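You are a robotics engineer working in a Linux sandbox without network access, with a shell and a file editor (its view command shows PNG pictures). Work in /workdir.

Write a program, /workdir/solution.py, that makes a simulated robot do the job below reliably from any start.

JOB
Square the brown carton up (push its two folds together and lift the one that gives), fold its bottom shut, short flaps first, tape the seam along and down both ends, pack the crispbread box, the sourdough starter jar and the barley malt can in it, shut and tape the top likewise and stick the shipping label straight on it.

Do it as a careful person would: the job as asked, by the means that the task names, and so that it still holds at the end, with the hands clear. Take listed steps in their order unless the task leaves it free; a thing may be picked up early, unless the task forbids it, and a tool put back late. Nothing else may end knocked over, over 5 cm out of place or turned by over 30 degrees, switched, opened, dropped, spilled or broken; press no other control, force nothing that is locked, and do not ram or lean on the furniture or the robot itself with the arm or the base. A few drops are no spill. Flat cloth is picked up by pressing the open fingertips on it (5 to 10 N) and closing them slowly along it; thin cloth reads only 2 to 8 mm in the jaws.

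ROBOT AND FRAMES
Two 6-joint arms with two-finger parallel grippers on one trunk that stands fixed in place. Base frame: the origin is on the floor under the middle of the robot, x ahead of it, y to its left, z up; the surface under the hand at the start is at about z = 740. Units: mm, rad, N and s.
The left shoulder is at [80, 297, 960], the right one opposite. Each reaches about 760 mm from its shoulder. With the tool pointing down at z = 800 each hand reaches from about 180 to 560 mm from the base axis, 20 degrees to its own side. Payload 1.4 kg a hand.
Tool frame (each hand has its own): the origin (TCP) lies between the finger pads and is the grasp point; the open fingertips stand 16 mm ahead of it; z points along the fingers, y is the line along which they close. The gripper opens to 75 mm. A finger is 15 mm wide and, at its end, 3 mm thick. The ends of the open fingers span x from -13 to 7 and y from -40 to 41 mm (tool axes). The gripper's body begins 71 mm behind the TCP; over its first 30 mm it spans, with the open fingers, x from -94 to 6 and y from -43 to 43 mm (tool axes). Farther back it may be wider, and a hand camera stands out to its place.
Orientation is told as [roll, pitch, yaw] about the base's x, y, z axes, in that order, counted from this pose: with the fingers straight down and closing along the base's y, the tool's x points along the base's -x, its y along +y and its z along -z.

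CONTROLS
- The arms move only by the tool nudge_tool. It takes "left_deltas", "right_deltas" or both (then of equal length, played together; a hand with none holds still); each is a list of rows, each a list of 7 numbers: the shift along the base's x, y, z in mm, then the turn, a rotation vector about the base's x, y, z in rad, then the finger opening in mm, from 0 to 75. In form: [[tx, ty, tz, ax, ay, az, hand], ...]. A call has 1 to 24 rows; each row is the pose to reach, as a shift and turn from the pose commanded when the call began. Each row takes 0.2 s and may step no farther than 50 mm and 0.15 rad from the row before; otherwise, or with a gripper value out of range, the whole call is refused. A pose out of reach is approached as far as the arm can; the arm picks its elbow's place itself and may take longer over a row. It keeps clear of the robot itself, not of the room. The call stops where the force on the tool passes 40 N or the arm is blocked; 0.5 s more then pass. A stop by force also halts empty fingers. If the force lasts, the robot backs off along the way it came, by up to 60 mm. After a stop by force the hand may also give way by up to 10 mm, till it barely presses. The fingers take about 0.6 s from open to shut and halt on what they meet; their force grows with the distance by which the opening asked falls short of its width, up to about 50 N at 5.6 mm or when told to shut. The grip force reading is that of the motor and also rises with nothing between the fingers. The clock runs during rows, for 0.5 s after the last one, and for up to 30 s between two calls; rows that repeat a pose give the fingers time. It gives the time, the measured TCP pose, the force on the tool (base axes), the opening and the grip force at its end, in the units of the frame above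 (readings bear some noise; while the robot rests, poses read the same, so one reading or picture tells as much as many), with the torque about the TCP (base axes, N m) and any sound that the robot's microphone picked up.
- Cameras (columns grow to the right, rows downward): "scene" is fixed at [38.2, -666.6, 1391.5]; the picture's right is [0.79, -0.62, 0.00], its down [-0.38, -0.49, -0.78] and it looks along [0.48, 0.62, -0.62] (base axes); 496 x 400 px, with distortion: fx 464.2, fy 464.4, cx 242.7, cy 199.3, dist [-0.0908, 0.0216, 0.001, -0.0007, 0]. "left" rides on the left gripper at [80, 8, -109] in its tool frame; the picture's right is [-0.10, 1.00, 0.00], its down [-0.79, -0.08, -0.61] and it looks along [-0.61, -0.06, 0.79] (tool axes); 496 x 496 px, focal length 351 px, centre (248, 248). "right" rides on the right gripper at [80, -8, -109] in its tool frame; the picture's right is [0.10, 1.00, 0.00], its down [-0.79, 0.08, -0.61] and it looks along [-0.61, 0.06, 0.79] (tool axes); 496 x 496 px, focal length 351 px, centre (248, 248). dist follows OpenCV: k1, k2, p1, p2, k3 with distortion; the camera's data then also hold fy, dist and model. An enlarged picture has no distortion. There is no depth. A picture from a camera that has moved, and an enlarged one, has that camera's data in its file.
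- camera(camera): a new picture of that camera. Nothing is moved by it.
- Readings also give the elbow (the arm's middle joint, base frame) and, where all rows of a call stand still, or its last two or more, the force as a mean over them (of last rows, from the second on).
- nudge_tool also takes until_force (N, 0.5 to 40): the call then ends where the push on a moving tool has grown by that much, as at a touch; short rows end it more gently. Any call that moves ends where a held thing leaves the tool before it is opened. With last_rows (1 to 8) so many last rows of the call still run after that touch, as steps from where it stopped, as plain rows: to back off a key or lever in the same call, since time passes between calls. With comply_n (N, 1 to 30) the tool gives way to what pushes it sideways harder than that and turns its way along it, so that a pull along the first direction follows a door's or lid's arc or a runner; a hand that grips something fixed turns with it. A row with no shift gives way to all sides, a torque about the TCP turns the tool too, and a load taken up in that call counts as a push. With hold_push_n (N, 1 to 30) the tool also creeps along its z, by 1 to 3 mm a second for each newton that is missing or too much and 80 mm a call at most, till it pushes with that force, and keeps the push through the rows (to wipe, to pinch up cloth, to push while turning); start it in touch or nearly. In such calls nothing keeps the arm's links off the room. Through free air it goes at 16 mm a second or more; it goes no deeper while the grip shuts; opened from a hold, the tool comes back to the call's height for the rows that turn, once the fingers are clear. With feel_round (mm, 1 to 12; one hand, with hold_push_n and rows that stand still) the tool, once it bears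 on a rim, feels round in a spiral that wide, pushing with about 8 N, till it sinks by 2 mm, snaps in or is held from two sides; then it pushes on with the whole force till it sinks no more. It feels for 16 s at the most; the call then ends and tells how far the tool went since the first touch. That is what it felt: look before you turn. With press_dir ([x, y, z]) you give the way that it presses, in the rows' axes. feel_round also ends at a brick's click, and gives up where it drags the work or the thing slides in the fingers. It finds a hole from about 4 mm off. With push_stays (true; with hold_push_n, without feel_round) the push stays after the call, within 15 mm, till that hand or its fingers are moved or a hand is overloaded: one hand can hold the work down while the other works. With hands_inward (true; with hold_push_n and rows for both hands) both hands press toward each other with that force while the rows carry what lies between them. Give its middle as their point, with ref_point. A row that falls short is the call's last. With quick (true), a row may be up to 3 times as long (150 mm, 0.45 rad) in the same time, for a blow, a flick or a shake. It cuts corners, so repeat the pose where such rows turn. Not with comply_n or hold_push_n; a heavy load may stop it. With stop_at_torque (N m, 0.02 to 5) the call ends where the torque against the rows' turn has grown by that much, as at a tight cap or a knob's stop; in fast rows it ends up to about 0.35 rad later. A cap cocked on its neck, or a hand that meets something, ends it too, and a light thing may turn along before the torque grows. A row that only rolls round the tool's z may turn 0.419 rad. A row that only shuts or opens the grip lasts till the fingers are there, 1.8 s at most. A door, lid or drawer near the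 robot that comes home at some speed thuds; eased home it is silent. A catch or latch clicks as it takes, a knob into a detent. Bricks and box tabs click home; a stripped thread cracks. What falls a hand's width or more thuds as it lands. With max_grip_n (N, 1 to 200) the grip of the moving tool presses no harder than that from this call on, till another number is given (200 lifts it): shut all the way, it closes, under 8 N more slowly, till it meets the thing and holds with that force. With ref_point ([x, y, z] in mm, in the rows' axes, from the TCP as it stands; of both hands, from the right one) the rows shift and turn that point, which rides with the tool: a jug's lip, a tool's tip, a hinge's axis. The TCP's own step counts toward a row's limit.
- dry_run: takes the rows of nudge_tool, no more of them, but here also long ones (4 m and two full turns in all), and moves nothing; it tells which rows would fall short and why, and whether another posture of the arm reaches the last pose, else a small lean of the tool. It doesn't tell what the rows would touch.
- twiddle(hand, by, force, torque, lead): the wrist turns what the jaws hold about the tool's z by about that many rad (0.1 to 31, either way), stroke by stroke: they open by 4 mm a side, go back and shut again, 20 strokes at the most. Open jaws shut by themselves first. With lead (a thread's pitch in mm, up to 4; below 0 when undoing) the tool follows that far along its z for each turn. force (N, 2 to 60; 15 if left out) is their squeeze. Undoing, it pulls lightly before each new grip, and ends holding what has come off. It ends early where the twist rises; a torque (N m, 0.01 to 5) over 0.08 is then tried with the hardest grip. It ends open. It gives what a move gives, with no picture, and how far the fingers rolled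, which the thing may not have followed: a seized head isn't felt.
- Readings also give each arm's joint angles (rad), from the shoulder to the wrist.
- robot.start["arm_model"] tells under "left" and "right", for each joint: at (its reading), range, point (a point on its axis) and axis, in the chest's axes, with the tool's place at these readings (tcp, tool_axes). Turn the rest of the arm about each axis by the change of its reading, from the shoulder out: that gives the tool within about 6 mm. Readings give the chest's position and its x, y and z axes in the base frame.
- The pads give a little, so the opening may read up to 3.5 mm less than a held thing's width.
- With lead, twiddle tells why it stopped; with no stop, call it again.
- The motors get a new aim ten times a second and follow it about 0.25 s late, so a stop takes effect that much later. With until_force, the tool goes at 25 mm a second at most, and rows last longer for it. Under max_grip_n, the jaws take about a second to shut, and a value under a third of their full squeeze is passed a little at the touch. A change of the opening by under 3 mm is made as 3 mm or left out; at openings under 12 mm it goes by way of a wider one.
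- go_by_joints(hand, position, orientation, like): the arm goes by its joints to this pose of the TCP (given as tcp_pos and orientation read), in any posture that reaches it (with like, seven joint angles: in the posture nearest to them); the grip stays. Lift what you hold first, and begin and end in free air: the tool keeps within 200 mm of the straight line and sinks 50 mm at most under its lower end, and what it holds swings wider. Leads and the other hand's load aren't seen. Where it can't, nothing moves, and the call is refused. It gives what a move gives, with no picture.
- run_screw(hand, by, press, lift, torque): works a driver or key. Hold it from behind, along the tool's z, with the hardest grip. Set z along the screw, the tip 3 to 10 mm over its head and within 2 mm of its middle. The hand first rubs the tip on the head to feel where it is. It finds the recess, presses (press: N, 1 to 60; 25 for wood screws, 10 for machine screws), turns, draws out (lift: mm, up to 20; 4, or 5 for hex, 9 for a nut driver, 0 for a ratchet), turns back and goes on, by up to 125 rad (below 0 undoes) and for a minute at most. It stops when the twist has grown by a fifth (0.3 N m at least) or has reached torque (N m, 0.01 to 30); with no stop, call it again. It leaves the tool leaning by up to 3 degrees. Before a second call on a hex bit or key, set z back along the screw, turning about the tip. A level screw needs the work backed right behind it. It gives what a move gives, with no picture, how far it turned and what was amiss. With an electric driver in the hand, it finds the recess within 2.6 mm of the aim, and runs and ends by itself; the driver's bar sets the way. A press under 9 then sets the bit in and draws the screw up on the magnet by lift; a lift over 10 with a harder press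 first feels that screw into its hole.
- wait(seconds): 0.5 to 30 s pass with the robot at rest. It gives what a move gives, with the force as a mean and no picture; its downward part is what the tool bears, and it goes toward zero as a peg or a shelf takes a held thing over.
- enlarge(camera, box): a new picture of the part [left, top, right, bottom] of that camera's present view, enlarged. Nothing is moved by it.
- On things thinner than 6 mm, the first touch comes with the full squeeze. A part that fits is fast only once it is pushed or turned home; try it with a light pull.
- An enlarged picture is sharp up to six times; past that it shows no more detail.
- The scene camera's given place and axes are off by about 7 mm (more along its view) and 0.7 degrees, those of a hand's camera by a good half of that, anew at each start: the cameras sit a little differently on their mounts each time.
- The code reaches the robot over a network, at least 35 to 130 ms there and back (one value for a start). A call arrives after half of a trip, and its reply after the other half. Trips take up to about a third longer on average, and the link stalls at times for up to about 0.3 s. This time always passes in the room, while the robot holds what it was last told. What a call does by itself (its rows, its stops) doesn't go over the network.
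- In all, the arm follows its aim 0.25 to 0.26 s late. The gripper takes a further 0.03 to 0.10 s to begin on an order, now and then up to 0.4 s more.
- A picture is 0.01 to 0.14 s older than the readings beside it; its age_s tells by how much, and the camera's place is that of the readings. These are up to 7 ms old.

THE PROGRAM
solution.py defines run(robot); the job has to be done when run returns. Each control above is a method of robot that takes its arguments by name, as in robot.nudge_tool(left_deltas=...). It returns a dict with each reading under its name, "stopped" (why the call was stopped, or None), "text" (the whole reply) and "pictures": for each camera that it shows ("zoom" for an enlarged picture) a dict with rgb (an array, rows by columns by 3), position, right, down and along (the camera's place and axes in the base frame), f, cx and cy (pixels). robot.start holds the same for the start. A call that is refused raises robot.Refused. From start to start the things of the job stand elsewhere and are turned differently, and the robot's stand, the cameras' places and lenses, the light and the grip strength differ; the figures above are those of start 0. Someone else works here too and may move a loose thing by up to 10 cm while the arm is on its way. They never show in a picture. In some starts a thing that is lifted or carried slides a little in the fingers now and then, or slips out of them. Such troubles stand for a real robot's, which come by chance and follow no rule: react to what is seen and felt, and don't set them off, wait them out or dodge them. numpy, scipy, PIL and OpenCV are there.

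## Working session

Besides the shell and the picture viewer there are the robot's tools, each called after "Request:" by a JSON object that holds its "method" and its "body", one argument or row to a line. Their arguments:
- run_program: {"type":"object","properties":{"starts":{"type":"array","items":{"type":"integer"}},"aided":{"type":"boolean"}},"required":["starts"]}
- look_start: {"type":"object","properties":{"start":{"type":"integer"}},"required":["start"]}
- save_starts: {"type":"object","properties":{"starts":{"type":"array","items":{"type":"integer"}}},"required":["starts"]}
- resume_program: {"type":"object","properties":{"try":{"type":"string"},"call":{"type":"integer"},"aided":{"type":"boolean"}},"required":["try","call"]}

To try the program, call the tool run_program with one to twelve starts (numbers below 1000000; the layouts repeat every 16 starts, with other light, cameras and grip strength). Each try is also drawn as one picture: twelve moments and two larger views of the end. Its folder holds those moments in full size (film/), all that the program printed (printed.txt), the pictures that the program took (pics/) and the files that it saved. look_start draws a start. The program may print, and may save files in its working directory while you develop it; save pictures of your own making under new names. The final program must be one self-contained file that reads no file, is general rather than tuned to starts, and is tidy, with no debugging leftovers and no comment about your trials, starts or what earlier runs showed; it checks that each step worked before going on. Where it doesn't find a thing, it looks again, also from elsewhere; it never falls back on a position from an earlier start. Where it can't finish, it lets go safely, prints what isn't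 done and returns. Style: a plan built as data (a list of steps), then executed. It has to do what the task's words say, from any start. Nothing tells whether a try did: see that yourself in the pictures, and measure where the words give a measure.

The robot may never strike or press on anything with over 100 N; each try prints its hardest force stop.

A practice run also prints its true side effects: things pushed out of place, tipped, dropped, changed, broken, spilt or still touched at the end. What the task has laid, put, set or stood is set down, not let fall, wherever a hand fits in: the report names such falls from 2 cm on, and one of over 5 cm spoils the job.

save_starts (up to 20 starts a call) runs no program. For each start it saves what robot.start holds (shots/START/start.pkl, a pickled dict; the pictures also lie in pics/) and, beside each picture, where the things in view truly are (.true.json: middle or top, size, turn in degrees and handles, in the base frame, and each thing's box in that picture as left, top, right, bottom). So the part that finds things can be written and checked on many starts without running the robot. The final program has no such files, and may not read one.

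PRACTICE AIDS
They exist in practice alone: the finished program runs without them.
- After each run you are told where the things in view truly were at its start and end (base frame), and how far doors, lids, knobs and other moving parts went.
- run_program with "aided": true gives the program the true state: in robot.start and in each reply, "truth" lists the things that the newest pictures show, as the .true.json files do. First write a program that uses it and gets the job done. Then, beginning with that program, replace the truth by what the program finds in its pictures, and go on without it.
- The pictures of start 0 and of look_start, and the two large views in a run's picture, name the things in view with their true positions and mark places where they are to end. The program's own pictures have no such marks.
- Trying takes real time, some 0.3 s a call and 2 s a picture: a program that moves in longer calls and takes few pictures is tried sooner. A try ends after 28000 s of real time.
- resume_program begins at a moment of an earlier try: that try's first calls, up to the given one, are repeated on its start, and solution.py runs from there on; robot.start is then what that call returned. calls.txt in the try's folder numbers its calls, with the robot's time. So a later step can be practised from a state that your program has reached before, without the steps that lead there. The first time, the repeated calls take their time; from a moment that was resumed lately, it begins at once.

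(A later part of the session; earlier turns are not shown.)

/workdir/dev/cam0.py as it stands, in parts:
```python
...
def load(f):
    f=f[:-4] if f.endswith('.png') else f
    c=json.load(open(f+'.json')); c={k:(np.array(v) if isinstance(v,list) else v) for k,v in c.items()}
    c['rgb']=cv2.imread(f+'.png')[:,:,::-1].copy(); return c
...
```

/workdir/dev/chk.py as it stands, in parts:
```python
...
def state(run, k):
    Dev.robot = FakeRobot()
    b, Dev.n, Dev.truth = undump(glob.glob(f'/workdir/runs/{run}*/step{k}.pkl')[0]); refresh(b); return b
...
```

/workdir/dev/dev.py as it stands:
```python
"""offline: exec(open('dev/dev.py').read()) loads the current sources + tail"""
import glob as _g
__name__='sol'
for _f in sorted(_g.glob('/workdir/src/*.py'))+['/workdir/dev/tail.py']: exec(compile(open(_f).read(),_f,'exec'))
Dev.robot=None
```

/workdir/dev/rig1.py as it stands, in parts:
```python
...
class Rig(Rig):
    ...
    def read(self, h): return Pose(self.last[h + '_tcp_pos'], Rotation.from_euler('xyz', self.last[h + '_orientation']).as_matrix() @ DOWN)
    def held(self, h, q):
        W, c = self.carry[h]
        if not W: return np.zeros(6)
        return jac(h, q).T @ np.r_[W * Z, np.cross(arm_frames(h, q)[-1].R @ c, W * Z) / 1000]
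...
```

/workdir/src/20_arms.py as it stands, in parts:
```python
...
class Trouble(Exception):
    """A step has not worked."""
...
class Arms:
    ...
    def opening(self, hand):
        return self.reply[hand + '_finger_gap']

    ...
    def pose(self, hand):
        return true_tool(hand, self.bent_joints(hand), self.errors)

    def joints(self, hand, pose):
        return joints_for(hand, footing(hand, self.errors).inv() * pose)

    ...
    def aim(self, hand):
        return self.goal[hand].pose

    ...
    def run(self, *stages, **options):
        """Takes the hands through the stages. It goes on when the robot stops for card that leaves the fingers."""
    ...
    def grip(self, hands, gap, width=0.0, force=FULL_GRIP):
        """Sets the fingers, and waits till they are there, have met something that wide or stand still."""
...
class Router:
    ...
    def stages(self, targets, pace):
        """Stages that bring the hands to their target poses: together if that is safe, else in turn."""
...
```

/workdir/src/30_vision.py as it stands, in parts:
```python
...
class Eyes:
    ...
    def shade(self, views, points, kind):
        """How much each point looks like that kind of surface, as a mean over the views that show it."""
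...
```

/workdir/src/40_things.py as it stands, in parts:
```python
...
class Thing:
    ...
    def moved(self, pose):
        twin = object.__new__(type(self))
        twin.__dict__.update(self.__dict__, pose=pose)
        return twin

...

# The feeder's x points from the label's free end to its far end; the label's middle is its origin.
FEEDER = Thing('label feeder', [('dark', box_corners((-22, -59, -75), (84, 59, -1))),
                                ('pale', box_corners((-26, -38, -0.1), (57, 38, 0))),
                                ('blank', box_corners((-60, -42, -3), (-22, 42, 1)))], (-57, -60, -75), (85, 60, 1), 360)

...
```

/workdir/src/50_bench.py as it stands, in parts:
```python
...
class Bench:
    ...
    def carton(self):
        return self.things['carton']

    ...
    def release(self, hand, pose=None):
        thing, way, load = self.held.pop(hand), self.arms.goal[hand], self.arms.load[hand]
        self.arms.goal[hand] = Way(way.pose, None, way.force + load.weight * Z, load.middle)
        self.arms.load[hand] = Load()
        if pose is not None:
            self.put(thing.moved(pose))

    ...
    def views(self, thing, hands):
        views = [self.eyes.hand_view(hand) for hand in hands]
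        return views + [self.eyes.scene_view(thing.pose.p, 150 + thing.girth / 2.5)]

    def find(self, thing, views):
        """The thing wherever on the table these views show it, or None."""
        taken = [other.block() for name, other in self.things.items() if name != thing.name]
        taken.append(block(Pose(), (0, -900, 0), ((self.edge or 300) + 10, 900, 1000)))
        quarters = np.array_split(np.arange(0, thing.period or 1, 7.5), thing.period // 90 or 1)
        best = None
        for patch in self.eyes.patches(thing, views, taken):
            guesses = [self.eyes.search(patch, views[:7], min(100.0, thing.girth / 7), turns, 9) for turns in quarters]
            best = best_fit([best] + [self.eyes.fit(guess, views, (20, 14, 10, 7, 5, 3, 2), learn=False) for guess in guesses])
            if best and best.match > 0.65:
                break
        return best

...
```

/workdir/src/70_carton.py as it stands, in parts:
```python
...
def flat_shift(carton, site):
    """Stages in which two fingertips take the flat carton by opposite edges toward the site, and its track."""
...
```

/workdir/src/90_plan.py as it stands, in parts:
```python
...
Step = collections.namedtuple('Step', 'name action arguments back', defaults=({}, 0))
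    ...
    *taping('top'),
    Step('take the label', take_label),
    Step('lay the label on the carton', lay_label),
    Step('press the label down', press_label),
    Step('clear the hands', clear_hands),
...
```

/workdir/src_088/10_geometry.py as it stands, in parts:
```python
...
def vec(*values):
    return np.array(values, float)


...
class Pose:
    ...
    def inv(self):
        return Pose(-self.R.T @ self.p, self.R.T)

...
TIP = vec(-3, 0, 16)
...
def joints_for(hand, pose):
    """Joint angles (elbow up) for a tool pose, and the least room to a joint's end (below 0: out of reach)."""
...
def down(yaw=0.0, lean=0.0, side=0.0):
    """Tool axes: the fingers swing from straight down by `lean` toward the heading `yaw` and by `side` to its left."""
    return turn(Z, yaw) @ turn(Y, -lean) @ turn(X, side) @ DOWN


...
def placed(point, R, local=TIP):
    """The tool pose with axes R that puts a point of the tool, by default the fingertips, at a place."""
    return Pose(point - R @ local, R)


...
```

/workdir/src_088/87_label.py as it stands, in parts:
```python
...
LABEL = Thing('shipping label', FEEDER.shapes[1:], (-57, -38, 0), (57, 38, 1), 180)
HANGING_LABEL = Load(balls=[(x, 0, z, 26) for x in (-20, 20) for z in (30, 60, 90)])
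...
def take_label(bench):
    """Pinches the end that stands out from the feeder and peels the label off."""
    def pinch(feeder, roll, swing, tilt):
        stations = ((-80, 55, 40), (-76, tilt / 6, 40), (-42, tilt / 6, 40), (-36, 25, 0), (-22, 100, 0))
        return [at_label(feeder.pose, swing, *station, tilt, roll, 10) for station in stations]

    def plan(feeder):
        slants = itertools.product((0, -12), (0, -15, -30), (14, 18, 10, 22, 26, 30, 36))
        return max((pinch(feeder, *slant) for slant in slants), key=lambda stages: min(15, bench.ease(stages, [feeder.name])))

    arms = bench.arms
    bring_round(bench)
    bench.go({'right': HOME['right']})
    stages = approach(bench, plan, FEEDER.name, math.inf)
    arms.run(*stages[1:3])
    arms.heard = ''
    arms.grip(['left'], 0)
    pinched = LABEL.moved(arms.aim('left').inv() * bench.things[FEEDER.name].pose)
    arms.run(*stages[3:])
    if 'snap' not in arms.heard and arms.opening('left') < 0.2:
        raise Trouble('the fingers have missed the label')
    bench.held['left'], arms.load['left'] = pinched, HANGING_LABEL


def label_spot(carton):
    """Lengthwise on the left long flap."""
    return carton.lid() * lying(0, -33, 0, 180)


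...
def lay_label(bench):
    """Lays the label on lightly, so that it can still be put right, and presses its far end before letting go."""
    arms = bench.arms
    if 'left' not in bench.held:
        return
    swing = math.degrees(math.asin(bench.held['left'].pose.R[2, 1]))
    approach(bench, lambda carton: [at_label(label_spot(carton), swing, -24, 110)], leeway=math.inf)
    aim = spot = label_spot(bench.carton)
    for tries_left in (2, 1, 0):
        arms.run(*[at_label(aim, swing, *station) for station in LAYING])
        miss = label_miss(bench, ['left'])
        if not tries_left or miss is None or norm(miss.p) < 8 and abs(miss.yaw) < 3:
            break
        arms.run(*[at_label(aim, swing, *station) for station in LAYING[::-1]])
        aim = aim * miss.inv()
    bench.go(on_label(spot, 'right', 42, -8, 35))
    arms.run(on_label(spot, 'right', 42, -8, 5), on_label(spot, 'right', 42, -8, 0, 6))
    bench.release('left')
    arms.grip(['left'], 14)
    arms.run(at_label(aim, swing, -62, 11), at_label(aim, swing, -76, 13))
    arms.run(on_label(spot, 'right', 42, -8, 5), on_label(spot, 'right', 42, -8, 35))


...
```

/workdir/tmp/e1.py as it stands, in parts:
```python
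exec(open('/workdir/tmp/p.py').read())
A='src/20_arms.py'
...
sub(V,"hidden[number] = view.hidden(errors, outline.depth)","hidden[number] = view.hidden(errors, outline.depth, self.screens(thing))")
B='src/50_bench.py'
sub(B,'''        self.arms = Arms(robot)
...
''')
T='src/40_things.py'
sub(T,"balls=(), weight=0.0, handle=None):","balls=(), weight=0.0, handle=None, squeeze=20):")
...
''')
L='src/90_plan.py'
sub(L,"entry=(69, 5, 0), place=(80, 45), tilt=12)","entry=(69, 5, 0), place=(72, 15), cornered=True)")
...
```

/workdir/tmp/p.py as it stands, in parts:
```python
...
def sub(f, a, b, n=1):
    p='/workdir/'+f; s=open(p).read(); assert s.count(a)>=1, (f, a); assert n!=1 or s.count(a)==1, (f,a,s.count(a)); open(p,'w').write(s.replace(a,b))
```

View /workdir/tmp/a.png

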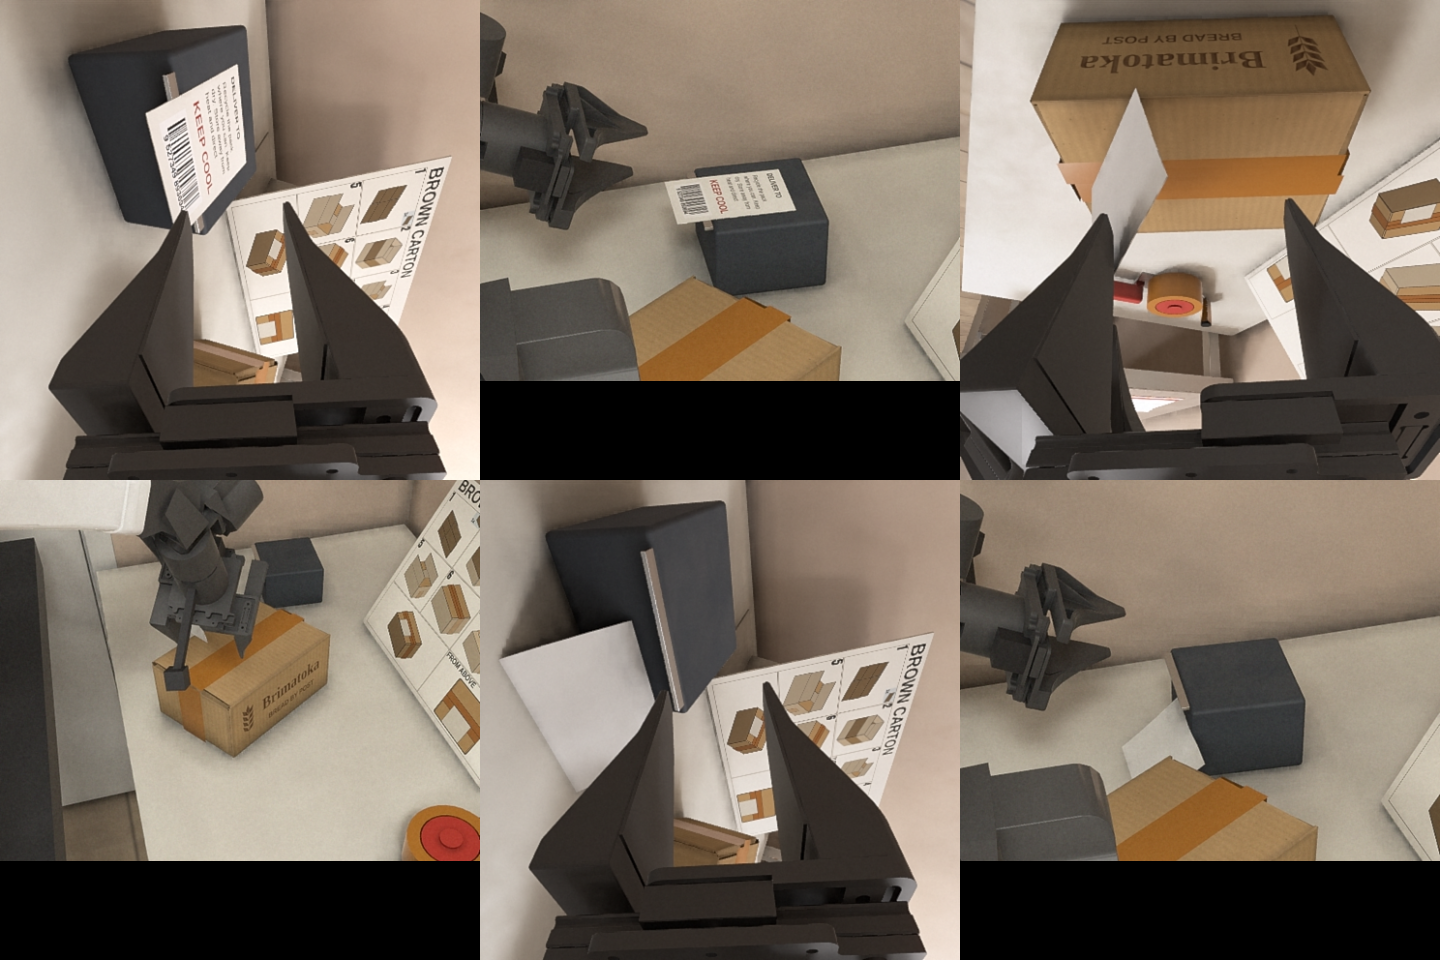

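```bash
cd /workdir; cat > tmp/e.py <<'E'
exec(open('/workdir/tmp/p.py').read())
sub('src/87_label.py', '''    arms.heard = ''
    arms.grip(['left'], 0)
    pinched = LABEL.moved(arms.aim('left').inv() * bench.things[FEEDER.name].pose)
    arms.run(*stages[3:])
    if 'snap' not in arms.heard and arms.opening('left') < 0.2:
        raise Trouble('the fingers have missed the label')
    bench.held['left'], arms.load['left'] = pinched, HANGING_LABEL
''', '''    arms.grip(['left'], 0)
    bench.held['left'] = LABEL.moved(arms.aim('left').inv() * bench.things[FEEDER.name].pose)
    arms.load['left'] = HANGING_LABEL
    arms.run(*stages[3:])


def label_waits(bench):
    """Whether the scene camera shows the label still on the feeder."""
    feeder = bench.things[FEEDER.name]
    spots = feeder.pose(np.array([(x, y, 0) for x in range(0, 50, 8) for y in range(-28, 29, 8)]))
    return np.mean(bench.eyes.shade(bench.views(feeder, []), spots, 'pale') > 0.5) > 0.4
''')
sub('src/87_label.py', '''    if 'left' not in bench.held:
        return
    swing''', '''    if 'left' not in bench.held:
        take_label(bench)
    swing''')
sub('src/87_label.py', '''        if not tries_left or miss is None or''', '''        if miss is None and label_waits(bench):
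            bench.release('left')
            raise Trouble('the fingers have missed the label')
        if not tries_left or miss is None or''')
sub('src/90_plan.py', '''    Step('take the label', take_label),
''', '')
sub('src/90_plan.py', '''press_label),''', '''press_label, back=1),''')
sub('src/40_things.py', '''# The feeder's x points from the label's free end to its far end; the label's middle is its origin.''', '''# The feeder's x points from the label's free end, which is toward the robot, to its far end; the label's middle is its origin.''')
sub('src/40_things.py', '''(-57, -60, -75), (85, 60, 1), 360)''', '''(-57, -60, -75), (85, 60, 1), 180)''')
sub('src/50_bench.py', '''np.arange(0, thing.period or 1, 7.5), thing''', '''np.arange(0, thing.period or 1, 7.5) - thing.period / 2, thing''')
E
python3 tmp/e.py; grep -n "heard" src/*.py | cut -c1-140; sed -n 1,149p src/20_arms.py; grep -n "def joints_for" -A42 src/10_geometry.py; grep -n "def down" -A8 src/10_geometry.py; grep -n "JOINT_RANGE =" -A2 src/10_geometry.py
```

```text
src/20_arms.py:79:        self.heard = ''
src/20_arms.py:95:            self.heard += ' '.join(re.findall(r'heard: (.*)', reply['text'])) + ' '
src/80_tape.py:98:        if 'rip' not in self.arms.heard:
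src/80_tape.py:118:        self.torn = 'snap' in self.arms.heard
src/80_tape.py:144:    arms.heard = ''


# ---------------------------------------------------------------- moving the arms

STIFFNESS = vec(80, 80, 80, 10, 10, 10)
FRICTION = vec(6.5, 11, 17.5, 21.5, 19.5, 15.5) / 1000
LOAD_FRICTION = vec(0, 1.7, 0, 0, 0, 0) / 1000
SAG = vec(0, 0.55, 0.45, 0, 0, 0) / 1000
FLEX = vec(0, 0.8, 0.6, 5, 9, 9) / 1000
PLAY = vec(3, 0.8, 0.6, 2.1, 3, 2.5) / 1000
MOST_LEAD = 0.52
FULL_GRIP = 200
NO_FORCE = np.zeros(3)
# Unknown errors. For each arm: six joint zeros, its foot's shift and turn, its camera's shift and turn.
ERROR_SLOT = {'left': slice(0, 18), 'right': slice(18, 36), 'scene': slice(36, 42)}
ERROR_SIZE = np.r_[2 * [0.015, 0.015, 0.015, 0.05, 0.035, 0.04, 2, 2, 2, 0.004, 0.004, 0.001,
                        3, 3, 3, 0.006, 0.006, 0.006], 5, 5, 5, 0.008, 0.008, 0.008]


def first_errors():
    """The errors to start from and their covariance; the joint zeros cancel at the middle of the work space."""
    errors, mixing = np.zeros(len(ERROR_SIZE)), np.eye(len(ERROR_SIZE))
    for hand in HANDS:
        at = ERROR_SLOT[hand].start
        errors[at + 8], errors[at + 10] = -3.0, -0.015
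        middle = joints_for(hand, Pose((375, 250 * SIDE[hand], 900), DOWN))[0]
        mixing[at + 6:at + 9, at:at + 6] = -jacobian(hand, middle)[:3]
    return errors, mixing @ np.diag(ERROR_SIZE ** 2) @ mixing.T


def displaced(pose, error):
    return Pose(pose.p + error[:3], from_rotvec(error[3:]) @ pose.R)


def footing(hand, errors):
    """How the whole arm is displaced."""
    return displaced(Pose(FOOT[hand]), errors[ERROR_SLOT[hand]][6:12]) * Pose(-FOOT[hand])


def true_tool(hand, q, errors):
    return footing(hand, errors) * tool_at(hand, q + errors[ERROR_SLOT[hand]][:6])


class Trouble(Exception):
    """A step has not worked."""


class Way:
    """A pose that a hand passes, with its finger gap there and the force that it gives at the tool point `at`."""

    def __init__(self, pose, gap=None, force=NO_FORCE, at=TIP, pace=35.0, rest=0):
        self.pose, self.gap, self.force, self.at, self.pace, self.rest = pose, gap, force, at, pace, rest

    def toward(self, other, share, gap):
        weights = vec((1 - share) * norm(self.force), share * norm(other.force)) + 1e-9
        return Way(self.pose.toward(other.pose, share), gap, self.force + share * (other.force - self.force),
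                   weights @ [self.at, other.at] / weights.sum())


class Load:
    """What a hand carries: its weight, its middle of mass and balls that cover it, in tool axes."""

    def __init__(self, weight=0.0, middle=NO_FORCE, balls=()):
        self.weight, self.middle, self.balls = weight, middle, np.reshape(balls, (-1, 4))


class Arms:
    """Moves both hands to true poses, allowing for the joints' errors, friction and give."""

    def __init__(self, robot):
        self.robot = robot
        self.reply = robot.start
        self.errors, self.doubt = first_errors()
        self.load = {hand: Load() for hand in HANDS}
        self.gap = {hand: float(np.clip(self.reply[hand + '_finger_gap'], 0, 75)) for hand in HANDS}
        self.sent, self.goal, self.drag, self.trim = {}, {}, {}, {}
        self.most_grip = dict.fromkeys(HANDS, FULL_GRIP)
        self.adrift = set()
        self.heard = ''
        for hand in HANDS:
            self.take_stock(hand)

    def take_stock(self, hand):
        """The hand is commanded to where it is."""
        self.sent[hand] = self.reading(hand)
        self.drag[hand], self.trim[hand] = np.zeros(6), np.zeros(6)
        self.goal[hand] = Way(self.sent[hand])
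        self.goal[hand] = Way(self.pose(hand))

    def call(self, control, **arguments):
        reply = getattr(self.robot, control)(**arguments)
        if 'left_tcp_pos' in reply:
            self.reply = reply
        if control not in ('camera', 'enlarge'):
            self.heard += ' '.join(re.findall(r'heard: (.*)', reply['text'])) + ' '
        return reply

    def reading(self, hand):
        angles = Rotation.from_euler('xyz', self.reply[hand + '_orientation'])
        return Pose(self.reply[hand + '_tcp_pos'], angles.as_matrix() @ DOWN)

    def opening(self, hand):
        return self.reply[hand + '_finger_gap']

    def force(self, hand):
        return np.array(self.reply[hand + '_wrist_force'], float)

    def effort(self, hand, q, way):
        """Joint torques for the load and the push; a push is kept below what would count as a blocked arm."""
        load, push = self.load[hand], joint_torques(hand, q, way.force, way.at)
        if norm(way.force) > 15:
            push /= max(1.0, norm(jacobian(hand, q)[3:] @ (push / STIFFNESS)) / MOST_LEAD)
        return joint_torques(hand, q, load.weight * Z, load.middle) + push

    def give(self, hand, way):
        """How far the command has to lie beyond the pose for the load and the push."""
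        q = joints_for(hand, way.pose)[0]
        return jacobian(hand, q)[:3] @ (self.effort(hand, q, way) / STIFFNESS)

    def bent_joints(self, hand):
        """The joint angles as read, with the links' bend but without the zeros' errors."""
        q = joints_for(hand, self.reading(hand))[0]
        return q - FLEX * (own_weight(hand, q) + self.effort(hand, q, self.goal[hand])) - PLAY * self.drag[hand]

    def pose(self, hand):
        return true_tool(hand, self.bent_joints(hand), self.errors)

    def joints(self, hand, pose):
        return joints_for(hand, footing(hand, self.errors).inv() * pose)

    def tip(self, hand):
        return self.pose(hand)(TIP)

    def aim(self, hand):
        return self.goal[hand].pose

    def miss(self, hand):
        return norm(self.tip(hand) - self.aim(hand)(TIP))

    def on_tool(self, hand, gap=None):
        gap = max(self.gap[hand], self.opening(hand)) if gap is None else gap
        return np.vstack([hand_balls(hand, gap), self.load[hand].balls])

    def command_for(self, hand, q, way, drag):
        effort, weight = self.effort(hand, q, way), own_weight(hand, q)
        q = (q - self.errors[ERROR_SLOT[hand]][:6] + self.trim[hand] + FLEX * (weight + effort) + SAG * weight
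             + effort / STIFFNESS + drag * (FRICTION + LOAD_FRICTION * np.abs(weight + effort) + PLAY))
        return np.clip(q, JOINT_RANGE[:, 0] + 0.01, JOINT_RANGE[:, 1] - 0.01)

187:def joints_for(hand, pose):
188-    """Joint angles (elbow up) for a tool pose, and the least room to a joint's end (below 0: out of reach)."""
189-    s = SIDE[hand]
190-    centre = pose.p - pose.R @ HAND - FOOT[hand]
191-    swing = math.atan2(centre[1], centre[0])
192-    local = spin(Z, -swing) @ pose.R
193-    sideways = math.asin(np.clip(local[1, 2], -1, 1))
194-    pitch = math.atan2(-local[0, 2], -local[2, 2])
195-    rest = (spin(Y, pitch) @ spin(X, sideways)).T @ local @ DOWN
196-    out = math.hypot(centre[0], centre[1]) - 20 - WRIST[2] * math.sin(pitch)
197-    up = centre[2] - WRIST[2] * math.cos(pitch)
198-    upper, fore = norm(UPPER_ARM), norm(FOREARM)
199-    cosine = (out ** 2 + up ** 2 - upper ** 2 - fore ** 2) / (2 * upper * fore)
200-    bend = math.acos(np.clip(cosine, -1, 1))
201-    shoulder = math.atan2(out, up) - math.atan2(fore * math.sin(bend), upper + fore * math.cos(bend))
202-    elbow = bend + math.atan2(FOREARM[2], FOREARM[0])
203-    q = vec(-s * swing, shoulder, elbow, wrap(pitch + math.pi - shoulder - elbow, 2 * math.pi),
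204-            math.pi / 2 + s * sideways, s * math.atan2(rest[1, 0], rest[0, 0]))
205-    room = min(np.min(q - JOINT_RANGE[:, 0]), np.min(JOINT_RANGE[:, 1] - q), bend - 0.15)
206-    return q, (room if cosine < 1 else 0.85 - cosine)
207-
208-
209-def down(yaw=0.0, lean=0.0, side=0.0):
210-    """Tool axes: the fingers swing from straight down by `lean` toward the heading `yaw` and by `side` to its left."""
211-    return turn(Z, yaw) @ turn(Y, -lean) @ turn(X, side) @ DOWN
212-
213-
214-def tool_axes(along, back):
215-    """Tool axes with z along the fingers and x (the camera's side) as near to `back` as can be."""
216-    z = unit(along)
217-    x = unit(back - z * np.dot(back, z))
218-    return np.column_stack([x, np.cross(z, x), z])
219-
220-
221-def placed(point, R, local=TIP):
222-    """The tool pose with axes R that puts a point of the tool, by default the fingertips, at a place."""
223-    return Pose(point - R @ local, R)
224-
225-
226-def hand_balls(hand, gap):
227-    """Balls (x, y, z, radius in tool axes) that cover the fingers, the gripper and its camera."""
228-    s = SIDE[hand]
229-    finger = ((-3, 12, 5, 0), (-8, -5, 10, -1), (-12, -25, 15, -2), (-6, -56, 14, 7), (-42, -52, 18, 2), (-68, -62, 12, 9))
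209:def down(yaw=0.0, lean=0.0, side=0.0):
210-    """Tool axes: the fingers swing from straight down by `lean` toward the heading `yaw` and by `side` to its left."""
211-    return turn(Z, yaw) @ turn(Y, -lean) @ turn(X, side) @ DOWN
212-
213-
214-def tool_axes(along, back):
215-    """Tool axes with z along the fingers and x (the camera's side) as near to `back` as can be."""
216-    z = unit(along)
217-    x = unit(back - z * np.dot(back, z))
137:JOINT_RANGE = np.array([[-2.583, 3.019], [-1.536, 2.059], [0.035, 3.054],
138-                        [-1.536, 1.536], [0.035, 3.107], [-2.059, 2.059]])
139-UPPER_ARM, FOREARM, WRIST, HAND = vec(0, 0, 264), vec(245, 0, 60), vec(0, 0, -74), vec(44, 0, 166.3)
```

```bash
cd /workdir; sed -n '/== step 1 /,$p' runs/090_start30/log.txt | cut -c1-170 | head -70; cat src/60_goods.py
```

```text
== step 1 after call 29 clock 33.1 real 80 clear a place for the carton
[32] see barley malt can [427.9 -264.1 775.0] yaw -0.0 | err [1.9 1.9 0.0] yaw 50.0 tilt 0 m=0.93 moved 0
[33]  r tip=[432.6 -264.9 773.8] e=[0.3 -0.6 -0.5] eR=[-0.3 -0.3 -0.3] F=[-0.1 -0.3 2.9] gap=75.0
[34]  r tip=[432.1 -265.1 771.5] e=[-0.2 -0.8 -2.8] eR=[-0.4 -0.0 -0.2] F=[-0.3 0.3 3.3] gap=51.4
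[35]  r tip=[432.4 -265.1 798.4] e=[0.1 -0.8 2.0] eR=[-0.4 -0.3 -0.2] F=[1.4 -0.2 -4.3] gap=51.4
[37]  r tip=[367.5 -342.1 771.7] e=[-2.5 0.8 0.2] eR=[0.2 0.5 0.1] F=[0.6 0.9 6.1] gap=51.4
[38]  r tip=[370.2 -342.1 770.7] e=[0.0 0.7 -0.8] eR=[0.3 -0.1 0.1] F=[0.3 -0.1 2.3] gap=75.0
[39]  r tip=[370.1 -342.2 770.6] e=[-0.1 0.6 -0.9] eR=[0.3 -0.1 0.1] F=[-0.5 0.4 2.2] gap=75.0
[40]  r tip=[367.7 -341.5 827.2] e=[2.3 1.0 0.9] eR=[0.2 -0.4 0.1] F=[-0.1 1.5 -2.7] gap=75.0
[42] see barley malt can [362.9 -341.0 775.0] yaw -0.0 | err [1.9 1.0 0.0] yaw 50.0 tilt 0 m=0.94 moved 4
[45] see crispbread box [476.3 125.6 773.0] yaw 7.8 | err [2.3 0.6 0.0] yaw -170.0 tilt 0 m=0.48 moved 99
[48] see crispbread box [479.0 124.6 773.0] yaw 10.1 | err [5.0 -0.4 0.0] yaw -170.0 tilt 0 m=1.00 moved 3
[49]  l tip=[484.6 124.9 770.9] e=[1.1 -0.5 0.5] eR=[0.2 -0.6 -0.2] F=[0.4 -0.8 2.1] gap=75.0
[50]  l tip=[485.0 125.6 770.1] e=[1.5 0.2 -0.3] eR=[0.2 -0.5 -0.1] F=[-0.6 -0.6 4.8] gap=47.2
[51]  l tip=[484.3 126.1 796.0] e=[0.8 0.6 3.7] eR=[0.3 -0.3 -0.1] F=[1.7 -1.7 -3.4] gap=47.2
[53]  l tip=[399.9 336.0 768.6] e=[-1.1 -1.6 -1.5] eR=[-0.4 0.3 -0.4] F=[0.2 -0.8 4.8] gap=47.2
[54]  l tip=[400.5 336.4 767.5] e=[-0.5 -1.2 -2.6] eR=[-0.4 0.0 -0.4] F=[1.1 -0.6 1.8] gap=75.0
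[55]  l tip=[400.4 336.4 767.4] e=[-0.6 -1.2 -2.7] eR=[-0.4 0.2 -0.4] F=[-0.3 -0.9 1.3] gap=75.0
[56]  l tip=[397.0 336.4 826.6] e=[1.1 -0.6 1.7] eR=[-0.4 -0.7 -0.3] F=[-0.5 0.1 -2.3] gap=75.0
[58] see crispbread box [391.8 334.2 773.0] yaw 6.1 | err [3.8 0.2 0.0] yaw -174.0 tilt 0 m=1.00 moved 4
== step 2 after call 58 clock 90.2 real 146 lay the carton ready
[62] see carton [528.6 -108.3 746.1] yaw -19.5 fold 2 flaps [[0, 0, 0, 0], [0, 0, 0, 0]] | err [0.1 2.2 -0.5] 0.4deg fold 2  m=0.97 moved 1
[63]  l tip=[469.7 -9.1 891.9] e=[-1.4 -3.8 0.3] eR=[-0.4 -0.1 -0.7] F=[-5.5 3.4 -0.6] gap=0.0
[63]  r tip=[459.4 -169.1 909.7] e=[-1.3 1.1 -0.1] eR=[0.2 0.2 0.2] F=[-3.1 -0.5 0.7] gap=0.0
[67] see carton [528.5 -108.5 746.1] yaw -19.4 fold 2 flaps [[0, 0, 0, 0], [0, 0, 0, 0]] | err [-0.0 2.0 -0.5] 0.5deg fold 2  m=0.86 moved 0
[68]  l tip=[524.8 41.1 736.8] e=[-14.4 2.8 -17.0] eR=[0.6 2.2 -0.1] F=[2.7 -2.8 -0.2] gap=0.0
[68]  r tip=[444.9 -228.2 752.9] e=[-0.5 1.7 -1.1] eR=[0.2 0.2 -0.0] F=[0.9 0.8 1.3] gap=0.0
[69]  l tip=[517.6 50.8 722.5] e=[-21.1 12.1 -31.0] eR=[2.4 4.2 -0.1] F=[3.1 -2.4 -2.0] gap=0.0
[69]  r tip=[446.0 -231.0 753.4] e=[0.5 -1.0 -0.6] eR=[-0.2 -0.3 0.1] F=[4.6 1.5 -3.5] gap=0.0
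[70]  l tip=[537.6 38.8 780.8] e=[-2.5 0.9 26.6] eR=[-1.0 -1.4 0.1] F=[2.0 -0.7 -0.6] gap=0.0
[71]  l tip=[493.9 66.3 809.1] e=[35.1 -34.8 65.4] eR=[-9.3 -8.5 -0.7] F=[4.4 1.3 12.0] gap=0.0
[71]  r tip=[389.7 -145.1 745.2] e=[17.1 -6.6 2.9] eR=[-0.8 -3.3 -1.1] F=[5.7 -5.3 -2.0] gap=0.0
TROUBLE 2 Trouble('the left hand cannot reach [536.  88. 759.]') rows_for:429 < rows_for:2456 < run:453 < run_stages:2558 < lay_ready:1624
[71]  true [442.7 -26.2 746.6] ex[ 99 -13   0] ey[13 99  0] yaw -7.5 fold 2 
Could not lay the carton ready: the left hand cannot reach [536.  88. 759.].
== recover after call 71
[72]  l tip=[504.8 80.4 816.3] e=[10.4 13.2 7.3] eR=[2.9 -1.4 1.7] F=[1.5 2.7 -1.7] gap=0.0
[73]  l tip=[483.7 88.2 909.8] e=[3.2 -1.1 11.8] eR=[-0.4 -0.8 -0.1] F=[-0.6 -0.4 -2.7] gap=0.0
[74]  r tip=[393.5 -118.0 753.2] e=[1.3 2.6 2.0] eR=[0.8 -0.3 0.1] F=[0.8 -0.2 -2.6] gap=0.0
[75]  r tip=[378.5 -134.2 843.9] e=[1.3 0.8 1.4] eR=[0.2 -0.5 0.3] F=[-0.6 0.9 -3.1] gap=0.0
[79] see carton [489.7 -33.3 746.1] yaw -31.7 fold 2 flaps [[0, 0, 0, 0], [0, 0, 0, 0]] | err [-0.7 2.0 -0.5] 0.2deg fold 2  m=0.95 moved 85
   recovered; held {} packed set()
== step 2 after call 79 clock 120.7 real 189 lay the carton ready
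[83] see carton [490.0 -33.1 746.1] yaw -31.8 fold 2 flaps [[0, 0, 0, 0], [0, 0, 0, 0]] | err [-0.4 2.3 -0.5] 0.2deg fold 2  m=0.94 moved 0
[84]  l tip=[440.5 44.2 913.4] e=[-0.5 0.2 3.6] eR=[0.3 -0.3 -0.4] F=[-1.7 -0.1 -3.0] gap=0.0
[84]  r tip=[417.4 -125.2 893.2] e=[0.8 1.1 1.6] eR=[0.3 -0.4 0.0] F=[5.8 1.3 -1.3] gap=0.0
[88] see carton [489.9 -33.6 746.1] yaw -31.7 fold 2 flaps [[0, 0, 0, 0], [0, 0, 0, 0]] | err [-0.5 1.8 -0.5] 0.3deg fold 2  m=0.81 moved 0
[89]  l tip=[542.3 104.3 765.0] e=[9.4 -2.7 10.7] eR=[-1.2 -2.5 0.3] F=[0.8 -0.6 2.8] gap=0.0
[89]  r tip=[380.2 -135.3 752.7] e=[-2.7 -0.6 -1.3] eR=[-0.4 0.5 -0.2] F=[0.1 0.8 1.9] gap=0.0
[90]  l tip=[543.8 105.7 765.1] e=[10.8 -1.4 10.9] eR=[-0.6 -2.9 0.1] F=[-0.3 0.6 1.6] gap=0.0
[90]  r tip=[382.8 -133.9 752.8] e=[-0.2 0.6 -1.2] eR=[0.2 -0.0 0.1] F=[-1.1 1.1 2.5] gap=0.0
[91]  l tip=[525.0 111.8 742.5] e=[-6.7 4.3 -11.4] eR=[0.8 1.8 -0.1] F=[4.0 1.0 4.7] gap=0.0
[92]  l tip=[533.8 94.3 753.4] e=[6.4 -4.2 11.2] eR=[-0.9 -1.6 -0.4] F=[-3.5 4.7 0.4] gap=0.0
[92]  r tip=[393.5 -124.3 744.7] e=[5.1 1.6 2.6] eR=[0.6 -0.9 -0.0] F=[-4.8 -5.0 3.0] gap=0.0
TROUBLE 2 Trouble('the left hand cannot reach [536.  88. 759.]') rows_for:429 < rows_for:2456 < run:453 < run_stages:2558 < lay_ready:1624
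[92]  true [490.5 -38.8 746.6] ex[ 86 -51   0] ey[51 86  0] yaw -30.7 fold 2 
Could not lay the carton ready: the left hand cannot reach [536.  88. 759.].
== recover after call 92
[93]  l tip=[529.5 95.0 758.6] e=[-4.0 0.7 5.3] eR=[-0.0 1.1 0.0] F=[5.2 -0.9 -1.4] gap=0.0
[93]  l tip=[529.5 95.0 758.6] e=[-4.0 0.7 5.3] eR=[-0.0 1.1 0.0] F=[5.2 -0.9 -1.4] gap=0.0
Could not lay the carton ready: the left hand cannot reach [524. 115. 861.].
== recover after call 93
[94]  l tip=[524.6 94.9 754.1] e=[-4.5 -0.2 -4.4] eR=[0.1 1.1 -0.3] F=[-1.2 0.1 1.6] gap=0.0
[94]  l tip=[524.6 94.9 754.1] e=[-4.5 -0.2 -4.4] eR=[0.1 1.1 -0.3] F=[-1.2 0.1 1.6] gap=0.0
Could not lay the carton ready: the left hand cannot reach [522. 114. 855.].
== step 99 after call 94 clock 137.4 real 215 END FAILED


# ---------------------------------------------------------------- taking and setting down

HOVER = 45.0


def backed_off(pose, distance=HOVER):
    return pose.shifted(-distance * pose.R[:, 2])


def hand_for(thing):
    return 'left' if thing.pose.p[1] > 0 else 'right'


def grips_on(thing, leans):
    """Tool poses, in the thing's axes, that take it by its top."""
    yaws, shifts = (range(0, 360, 20), (0,)) if thing.round_one else ((0, 180), (0, -22))
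    return [Pose(shift * heading(yaw) + (thing.high[2] - 20) * Z, down(yaw, lean))
            for lean in leans for yaw in yaws for shift in shifts]


def grip_ease(bench, hand, thing, grip):
    pose = thing.pose * grip
    return bench.ease([{hand: Way(pose, 75)}, {hand: Way(backed_off(pose), 75)}], without=[thing.name])


def take(bench, hand, thing, grip, gap=75.0):
    """Closes the hand on a thing, after a last look from just above it. Where someone has moved it, it has a new home."""
    arms, expected = bench.arms, thing.pose
    for _ in range(4):
        bench.go({hand: Way(backed_off(thing.pose * grip), gap)})
        seen = bench.look(thing, [hand])
        moved, thing = (seen.pose * grip).gap_to(backed_off(arms.aim(hand), -HOVER)), seen
        if moved[0] < 12 and moved[1] < 0.15:
            break
    else:
        raise Trouble(f'the {thing.name} does not stay put')
    if grip_ease(bench, hand, thing, grip) < -8 and thing.name != GUN.name:
        raise Trouble(f'there is no room for the fingers at the {thing.name}')
    pose = thing.pose * grip
    arms.run({hand: Way(backed_off(pose, HOVER - 12), pace=12)}, {hand: Way(pose, pace=10, rest=1)})
    arms.settle(hand)
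    arms.grip([hand], 0, thing.width, thing.squeeze)
    if not bench.grips(hand, thing):
        raise Trouble(f'the fingers have missed the {thing.name}')
    if thing.name != GUN.name or thing.pose.gap_to(expected)[0] > 20:
        bench.homes[thing.name] = thing.pose
    bench.hold(hand, thing, arms.pose(hand).inv() * thing.pose)


def set_down(bench, hand, pose, gap=75.0, away=None):
    """Lowers what the hand holds from just above that pose, opens the fingers and draws them away."""
    arms, thing = bench.arms, bench.held[hand]
    tool = pose * thing.pose.inv()
    arms.run({hand: Way(tool.shifted(9 * Z), pace=8)},
             {hand: Way(tool, force=-(1.5 + thing.weight) * Z, at=thing.pose.p, pace=4, rest=2)})
    if arms.tip(hand)[2] > arms.aim(hand)(TIP)[2] + 25:
        raise Trouble(f'the {thing.name} does not go down')
    bench.check_grip(hand)
    bench.release(hand, pose)
    arms.run({hand: Way(tool, gap)})
    arms.grip([hand], gap)
    arms.run({hand: Way(backed_off(tool, HOVER + 10) if away is None else tool.shifted(away), pace=12)})


def carry_to(bench, hand, pose):
    """Sets what the hand holds down at that pose on the table."""
    thing = bench.held[hand]
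    bench.go({hand: pose.shifted(22 * Z) * thing.pose.inv()}, pace=25)
    set_down(bench, hand, pose)
    bench.look((thing.kind.moved(pose) if pose.R[2, 2] > 0.9 else thing.moved(pose)), [hand])


def move_aside(bench, thing, spot):
    """Stands a good upright on that spot."""
    hand = hand_for(thing)
    yaws = range(0, 360, 40) if thing.round_one or not thing.upright else bearing(spot - FOOT[hand]) + vec(0, 180)
    goals = [lying(*level(spot, TABLE - thing.low[2]), yaw) for yaw in yaws]
    grips = grips_on(thing, (5, 20) if thing.upright else (42, 52, 62))
    grips = sorted(grips, key=lambda grip: -min(25.0, grip_ease(bench, hand, thing, grip)))[:8]
    grip, goal = max(itertools.product(grips, goals), key=lambda pair: min(
        grip_ease(bench, hand, thing, pair[0]), grip_ease(bench, hand, thing.moved(pair[1]), pair[0]), 25.0)
        - 3 * pair[1].gap_to(thing.pose)[1])
    take(bench, hand, thing, grip)
    bench.lift(hand, 22)
    carry_to(bench, hand, goal)


def clear_place(bench):
    """Chooses where to square the carton up, and moves the goods out of the way of that work."""
    def rehearsal(site):
        stages, carton, track = [], bench.carton, [bench.carton]
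        while not lies_ready(carton, site):
            moves, cartons = flat_shift(carton, site)
            stages, carton, track = stages + moves, cartons[-1], track + cartons
        return stages + squaring(carton), track

    def merit(site):
        stages, track = rehearsal(site)
        rim = np.vstack([carton.footprint() for carton in track[3:]] + [level(site, TABLE + 5)])
        free = [off_block(rim, 0, *bench.things[name].block()) for name in (GUN.name, FEEDER.name)]
        free.append(bench.ease(stages, without=['carton'] + [good.name for good in GOODS]) + 10)
        return min(*free, 20.0) - 0.02 * abs(site[1] + 30)

    bench.flat_site = max((bench.site + y * Y for y in range(-110, 51, 20)), key=merit)
    stages, track = rehearsal(bench.flat_site)
    stages.append({'right': Way(bench.homes[GUN.name] * GUN_GRIP['right'], 50)})
    balls = np.vstack([np.column_stack([way.pose(on_tool[:, :3]), on_tool[:, 3]]) for stage in stages
                       for hand, way in stage.items() for on_tool in [hand_balls(hand, 40)]])
    swept = [carton.block() for carton in track] + [block(Pose(bench.site), (-200, -220, 0), (200, 260, 200))]

    def freedom(thing, spots):
        others = [other.block() for name, other in bench.things.items() if name not in (thing.name, 'carton')]
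        middles, radii = spots[:, None] + thing.balls[:, :3] @ thing.pose.R.T, thing.balls[:, 3]
        return np.min([off_balls(middles, radii, balls[:, :3], balls[:, 3])]
                      + [off_block(middles, radii, *part) for part in swept], 0), \
            np.min([off_block(middles, radii, *part) for part in others], 0)

    for good in sorted(GOODS, key=lambda good: -abs(bench.things[good.name].pose.p[1])):
        thing = bench.things[good.name]
        hand, now = hand_for(thing), freedom(thing, thing.pose.p[None])[0][0]
        if now > 15:
            continue
        spots = np.array([(x, y, thing.pose.p[2]) for x in np.arange(bench.edge + thing.high[0] + 15, 540, 10)
                          for y in np.arange(bench.ends[0] + 25, bench.ends[1] - 20, 10) if y * SIDE[hand] > 0])
        work, neighbours = freedom(thing.moved(Pose(thing.pose.p)), spots)
        merits = np.minimum(np.minimum(work, 45), neighbours - 5) - 0.03 * np.linalg.norm(spots - thing.pose.p, axis=1)
        if work[np.argmax(merits)] > now + 10:
            move_aside(bench, thing, spots[np.argmax(merits)])
```

```bash
cd /workdir; cat > tmp/t2.py <<'E'
exec(open('/workdir/dev/chk.py').read())
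b = state('090_start30', '2_1'); print(b.flat_site, b.carton.pose.p, b.carton.pose.yaw)
print(b.arms.errors[:18].round(3).tolist())
st, tr = flat_shift(b.carton, b.flat_site)
for s in st:
    print(' | '.join('%s %s lean %.0f room %.2f/%.2f q %s' % (h[0], w.pose(TIP).round(), np.degrees(np.arccos(-w.pose.R[2,2])), joints_for(h, w.pose)[1], b.arms.joints(h, w.pose)[1], joints_for(h, w.pose)[0].round(2).tolist()) for h, w in s.items() if h == 'left'))
for lean in range(8, 70, 6):
    print(lean, [round(joints_for('left', placed(vec(545, 92, 742), down(yaw, lean, -12)))[1], 2) for yaw in (-50, -40, -32, -20, -10, 0, 10)])
E
python3 tmp/t2.py
```

```text
[450. -30. 740.] [489.7 -33.3 746.1] -31.73324785226058
[0.012, -0.014, -0.011, -0.061, 0.019, 0.042, -18.584, 2.002, -6.57, 0.006, -0.01, -0.0, -2.833, 1.52, 2.782, -0.004, 0.002, -0.003]
l [532. 108. 792.] lean 14 room 0.31/-0.19 q [0.31, 1.17, 0.7, 1.13, 1.36, -0.02]
l [532. 108. 754.] lean 14 room 0.39/-0.15 q [0.31, 1.21, 0.78, 1.02, 1.36, -0.02]
l [531. 106. 742.] lean 14 room 0.41/0.00 q [0.32, 1.22, 0.8, 0.98, 1.36, -0.02]
l [525.  96. 742.] lean 14 room 0.45/0.12 q [0.34, 1.2, 0.84, 0.96, 1.36, 0.01]
l [505.  97. 742.] lean 14 room 0.67/0.46 q [0.35, 1.09, 1.06, 0.85, 1.36, 0.02]
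l [485.  99. 742.] lean 14 room 0.78/0.68 q [0.36, 1.0, 1.23, 0.76, 1.37, 0.03]
l [497.  95. 742.] lean 14 room 0.69/0.50 q [0.36, 1.08, 1.09, 0.84, 1.36, -0.03]
l [509.  90. 742.] lean 14 room 0.54/0.27 q [0.36, 1.16, 0.93, 0.94, 1.35, -0.09]
l [521.  83. 742.] lean 14 room 0.32/-0.18 q [0.37, 1.26, 0.71, 1.06, 1.34, -0.14]
l [531.  76. 742.] lean 17 room 0.35/-0.17 q [0.37, 1.25, 0.74, 0.98, 1.33, -0.19]
l [539.  82. 744.] lean 17 room 0.25/-0.22 q [0.36, 1.3, 0.64, 1.04, 1.32, -0.21]
l [544.  85. 802.] lean 20 room 0.36/-0.17 q [0.34, 1.13, 0.75, 1.04, 1.31, -0.22]
8 [np.float64(-0.34), np.float64(-0.27), np.float64(-0.22), 0.03, 0.27, 0.42, 0.53]
14 [np.float64(-0.15), 0.23, 0.37, 0.52, 0.62, 0.7, 0.76]
20 [0.44, 0.58, 0.68, 0.79, 0.86, 0.91, 0.95]
26 [0.69, 0.82, 0.9, 0.99, 1.05, 1.09, 1.1]
32 [0.88, 1.0, 1.08, 1.17, np.float64(1.19), np.float64(1.2), np.float64(1.21)]
38 [np.float64(0.99), np.float64(1.09), np.float64(1.17), np.float64(1.22), np.float64(1.23), np.float64(1.24), np.float64(1.24)]
44 [np.float64(0.93), np.float64(1.04), np.float64(1.14), np.float64(1.22), np.float64(1.19), np.float64(1.18), np.float64(1.2)]
50 [np.float64(0.87), np.float64(1.0), np.float64(1.12), np.float64(1.05), np.float64(1.01), np.float64(1.02), np.float64(1.07)]
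56 [np.float64(0.8), np.float64(0.95), np.float64(0.94), np.float64(0.84), np.float64(0.8), np.float64(0.81), np.float64(0.88)]
62 [np.float64(0.74), np.float64(0.84), np.float64(0.73), np.float64(0.62), np.float64(0.59), np.float64(0.61), np.float64(0.68)]
68 [np.float64(0.69), np.float64(0.62), np.float64(0.51), np.float64(0.41), np.float64(0.39), np.float64(0.41), np.float64(0.48)]
```

```bash
cd /workdir; cat dev/dry.py; grep -n "joints_for" src/*.py | grep -v "^src/10" | cut -c1-170
```

```text
"""dry.py LAYOUT [-v]: the whole plan against an ideal robot, without vision"""
import sys, json, glob, os
exec(open('/workdir/dev/dev.py').read())
S = int(sys.argv[1]); start = pickle.load(open(f'/workdir/shots/{S}/start.pkl', 'rb'))
class Robot:
    class Refused(Exception): pass
    def __init__(s):
        s.start = start; s.r = dict(start); s.t = 0; s.pics = 0
        s.c = {h: Pose(start[h + '_tcp_pos'], Rotation.from_euler('xyz', start[h + '_orientation']).as_matrix() @ DOWN) for h in SIDE}
    def out(s, text=''):
        for h in SIDE:
            P = s.c[h]; s.r[h + '_tcp_pos'] = list(P.p); s.r[h + '_orientation'] = list(Rotation.from_matrix(P.R @ DOWN).as_euler('xyz'))
        s.r['clock'] = round(s.t, 1)
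        return {**s.r, 'stopped': None, 'text': text, 'pictures': {**start['pictures'], 'zoom': start['pictures']['scene']}}
    def nudge_tool(s, **k):
        for h in SIDE:
            rows = k.get(h + '_deltas')
            if rows:
                assert len(rows) <= 24; c = s.c[h]; prev = c
                for r in rows:
                    P = Pose(c.p + r[:3], from_rotvec(r[3:6]) @ c.R); d = prev.gap_to(P); assert d[0] <= 50 and d[1] <= 0.15 and 0 <= r[6] <= 75, (d, r); prev = P
                s.c[h] = P; s.r[h + '_finger_gap'] = r[6]; n = len(rows)
        s.t += 0.2 * n + 0.6; Dev.arms.heard += 'rip '; return s.out()
    def enlarge(s, **k): s.pics += 1; return s.out()
    camera = enlarge
Dev.mock = True; Dev.sheets = False
Arms.pose = lambda self, hand: self.goal[hand].pose
def _m(self, thing, views, rivals=None):
    t = thing.moved(thing.pose); t.match = 0.9
    if rivals: rivals(t)
    return t
Bench.measure = _m; Bench.grips = lambda *a: True; Bench.look_in_hand = lambda self, hand, cameras: (self.views(self.held[hand], cameras), self.held[hand])[1]
PINCHED = 1.0; Arms.opening = lambda self, hand: max(0.3, self.gap[hand])
truth = {}
for f in glob.glob(f'/workdir/shots/{S}/pics/*.true.json'):
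    d = json.load(open(f)); d = d['things'] if isinstance(d, dict) else d
    for t in d:
        if 'centre' in t: truth[t['name']] = t
def fake_survey(b):
    for poses in (LOOKOUT, HOME, *[mirrored(*p) for p in POSTURES], HOME): b.go({h: Way(p, 75) for h, p in poses.items()})
    src = sorted(glob.glob(f'/workdir/runs/*_start{S}/step1.pkl'))
    if src:
        keep = Dev.n; o = undump(src[-1])[0]; refresh(o); b.things, b.edge, b.ends, b.site, b.homes = o.things, o.edge, o.ends, o.site, o.homes
        c = b.things['carton']; b.things['carton'] = Carton().posed(c.pose, c.fold)
    else:
        for g in GOODS: b.put(g.moved(lying(*truth[g.name]['centre'], truth[g.name]['yaw'])))
        l = truth['shipping label']; b.put(FEEDER.moved(lying(*l['centre'], l['yaw'] + 90)))
        g = truth.get('red tape gun') or print('Error: no gun') or dict(centre=(640, -380, 769), yaw=0); b.put(GUN.moved(lying(*g['centre'][:2], 769, g['yaw'])))
        x, y, yaw = FLATS[S]; b.put(Carton().posed(lying(x, y, 746, yaw)))
        feet = np.vstack([t.footprint() for t in b.things.values()]); b.ends = feet[:, 1].min(), feet[:, 1].max(); b.edge = float(np.clip(feet[:, 0].min() - 25, 210, 355))
        b.site = vec(450, 0, TABLE); b.homes[GUN.name] = b.things[GUN.name].pose
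FLATS = {0:(515,76,-87), 1:(429,75,-115), 2:(470,-18,-100), 3:(464,-20,-77), 4:(445,0,-90), 5:(419,16,-85), 6:(488,-128,-72), 7:(469,-65,-75), 8:(457,34,-50), 9:(495,0,-90), 10:(571,171,6), 11:(536,94,-26), 12:(451,-31,-157), 13:(407,51,-76), 14:(528,-110,-20), 15:(489,104,-83)}
os.makedirs(f'/workdir/tmp/mock{S}', exist_ok=True); os.chdir(f'/workdir/tmp/mock{S}'); so = sys.stdout; r = Robot(); t0 = time.process_time()
try: dev_plan(r, plan=[Step('survey', fake_survey)] + PLAN[1:])
finally:
    sys.stdout = so; print('dry', S, 'calls', Dev.n, 'pictures', r.pics, 'sim s', round(r.t), 'cpu', round(time.process_time() - t0))
    print(''.join(l[:200].rstrip() + '\n' for l in open('log.txt') if re.search('!!|TROUBLE [0-9]|Error|FAILED|File|line', l) or '-v' in sys.argv and l.startswith('==')), end='')
src/20_arms.py:26:        middle = joints_for(hand, Pose((375, 250 * SIDE[hand], 900), DOWN))[0]
src/20_arms.py:117:        q = joints_for(hand, way.pose)[0]
src/20_arms.py:122:        q = joints_for(hand, self.reading(hand))[0]
src/20_arms.py:129:        return joints_for(hand, footing(hand, self.errors).inv() * pose)
src/20_arms.py:261:            reachable = [pose.shifted(shift) for shift in shifts if joints_for(hand, pose.shifted(shift))[1] > 0.03]
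src/20_arms.py:360:                lifted, room = joints_for(hand, pose.shifted(shift))
src/20_arms.py:368:        middles = [[], [joints_for(hand, HOME[hand])[0]]]
src/20_arms.py:384:        starts = {hand: joints_for(hand, self.arms.aim(hand))[0] for hand in HANDS}
src/20_arms.py:385:        ends = {hand: joints_for(hand, pose)[0] for hand, pose in targets.items()}
src/20_arms.py:387:            if joints_for(hand, pose)[1] < -0.1:
src/50_bench.py:99:            joints = {hand: joints_for(hand, way.pose) for hand, way in stage.items()}
src/50_bench.py:113:            joints = {hand: joints_for(hand, ways.get(hand, arms.goal[hand]).pose)[0] for hand in HANDS}
src/70_carton.py:10:    while lean < 45 and joints_for(hand, placed(point, down(yaw, lean, side)))[1] < 0.25:
src/70_carton.py:51:        if any(Router(bench.arms, []).clearance(hand, joints_for(hand, way.pose)[0], gap=way.gap) < -8
```

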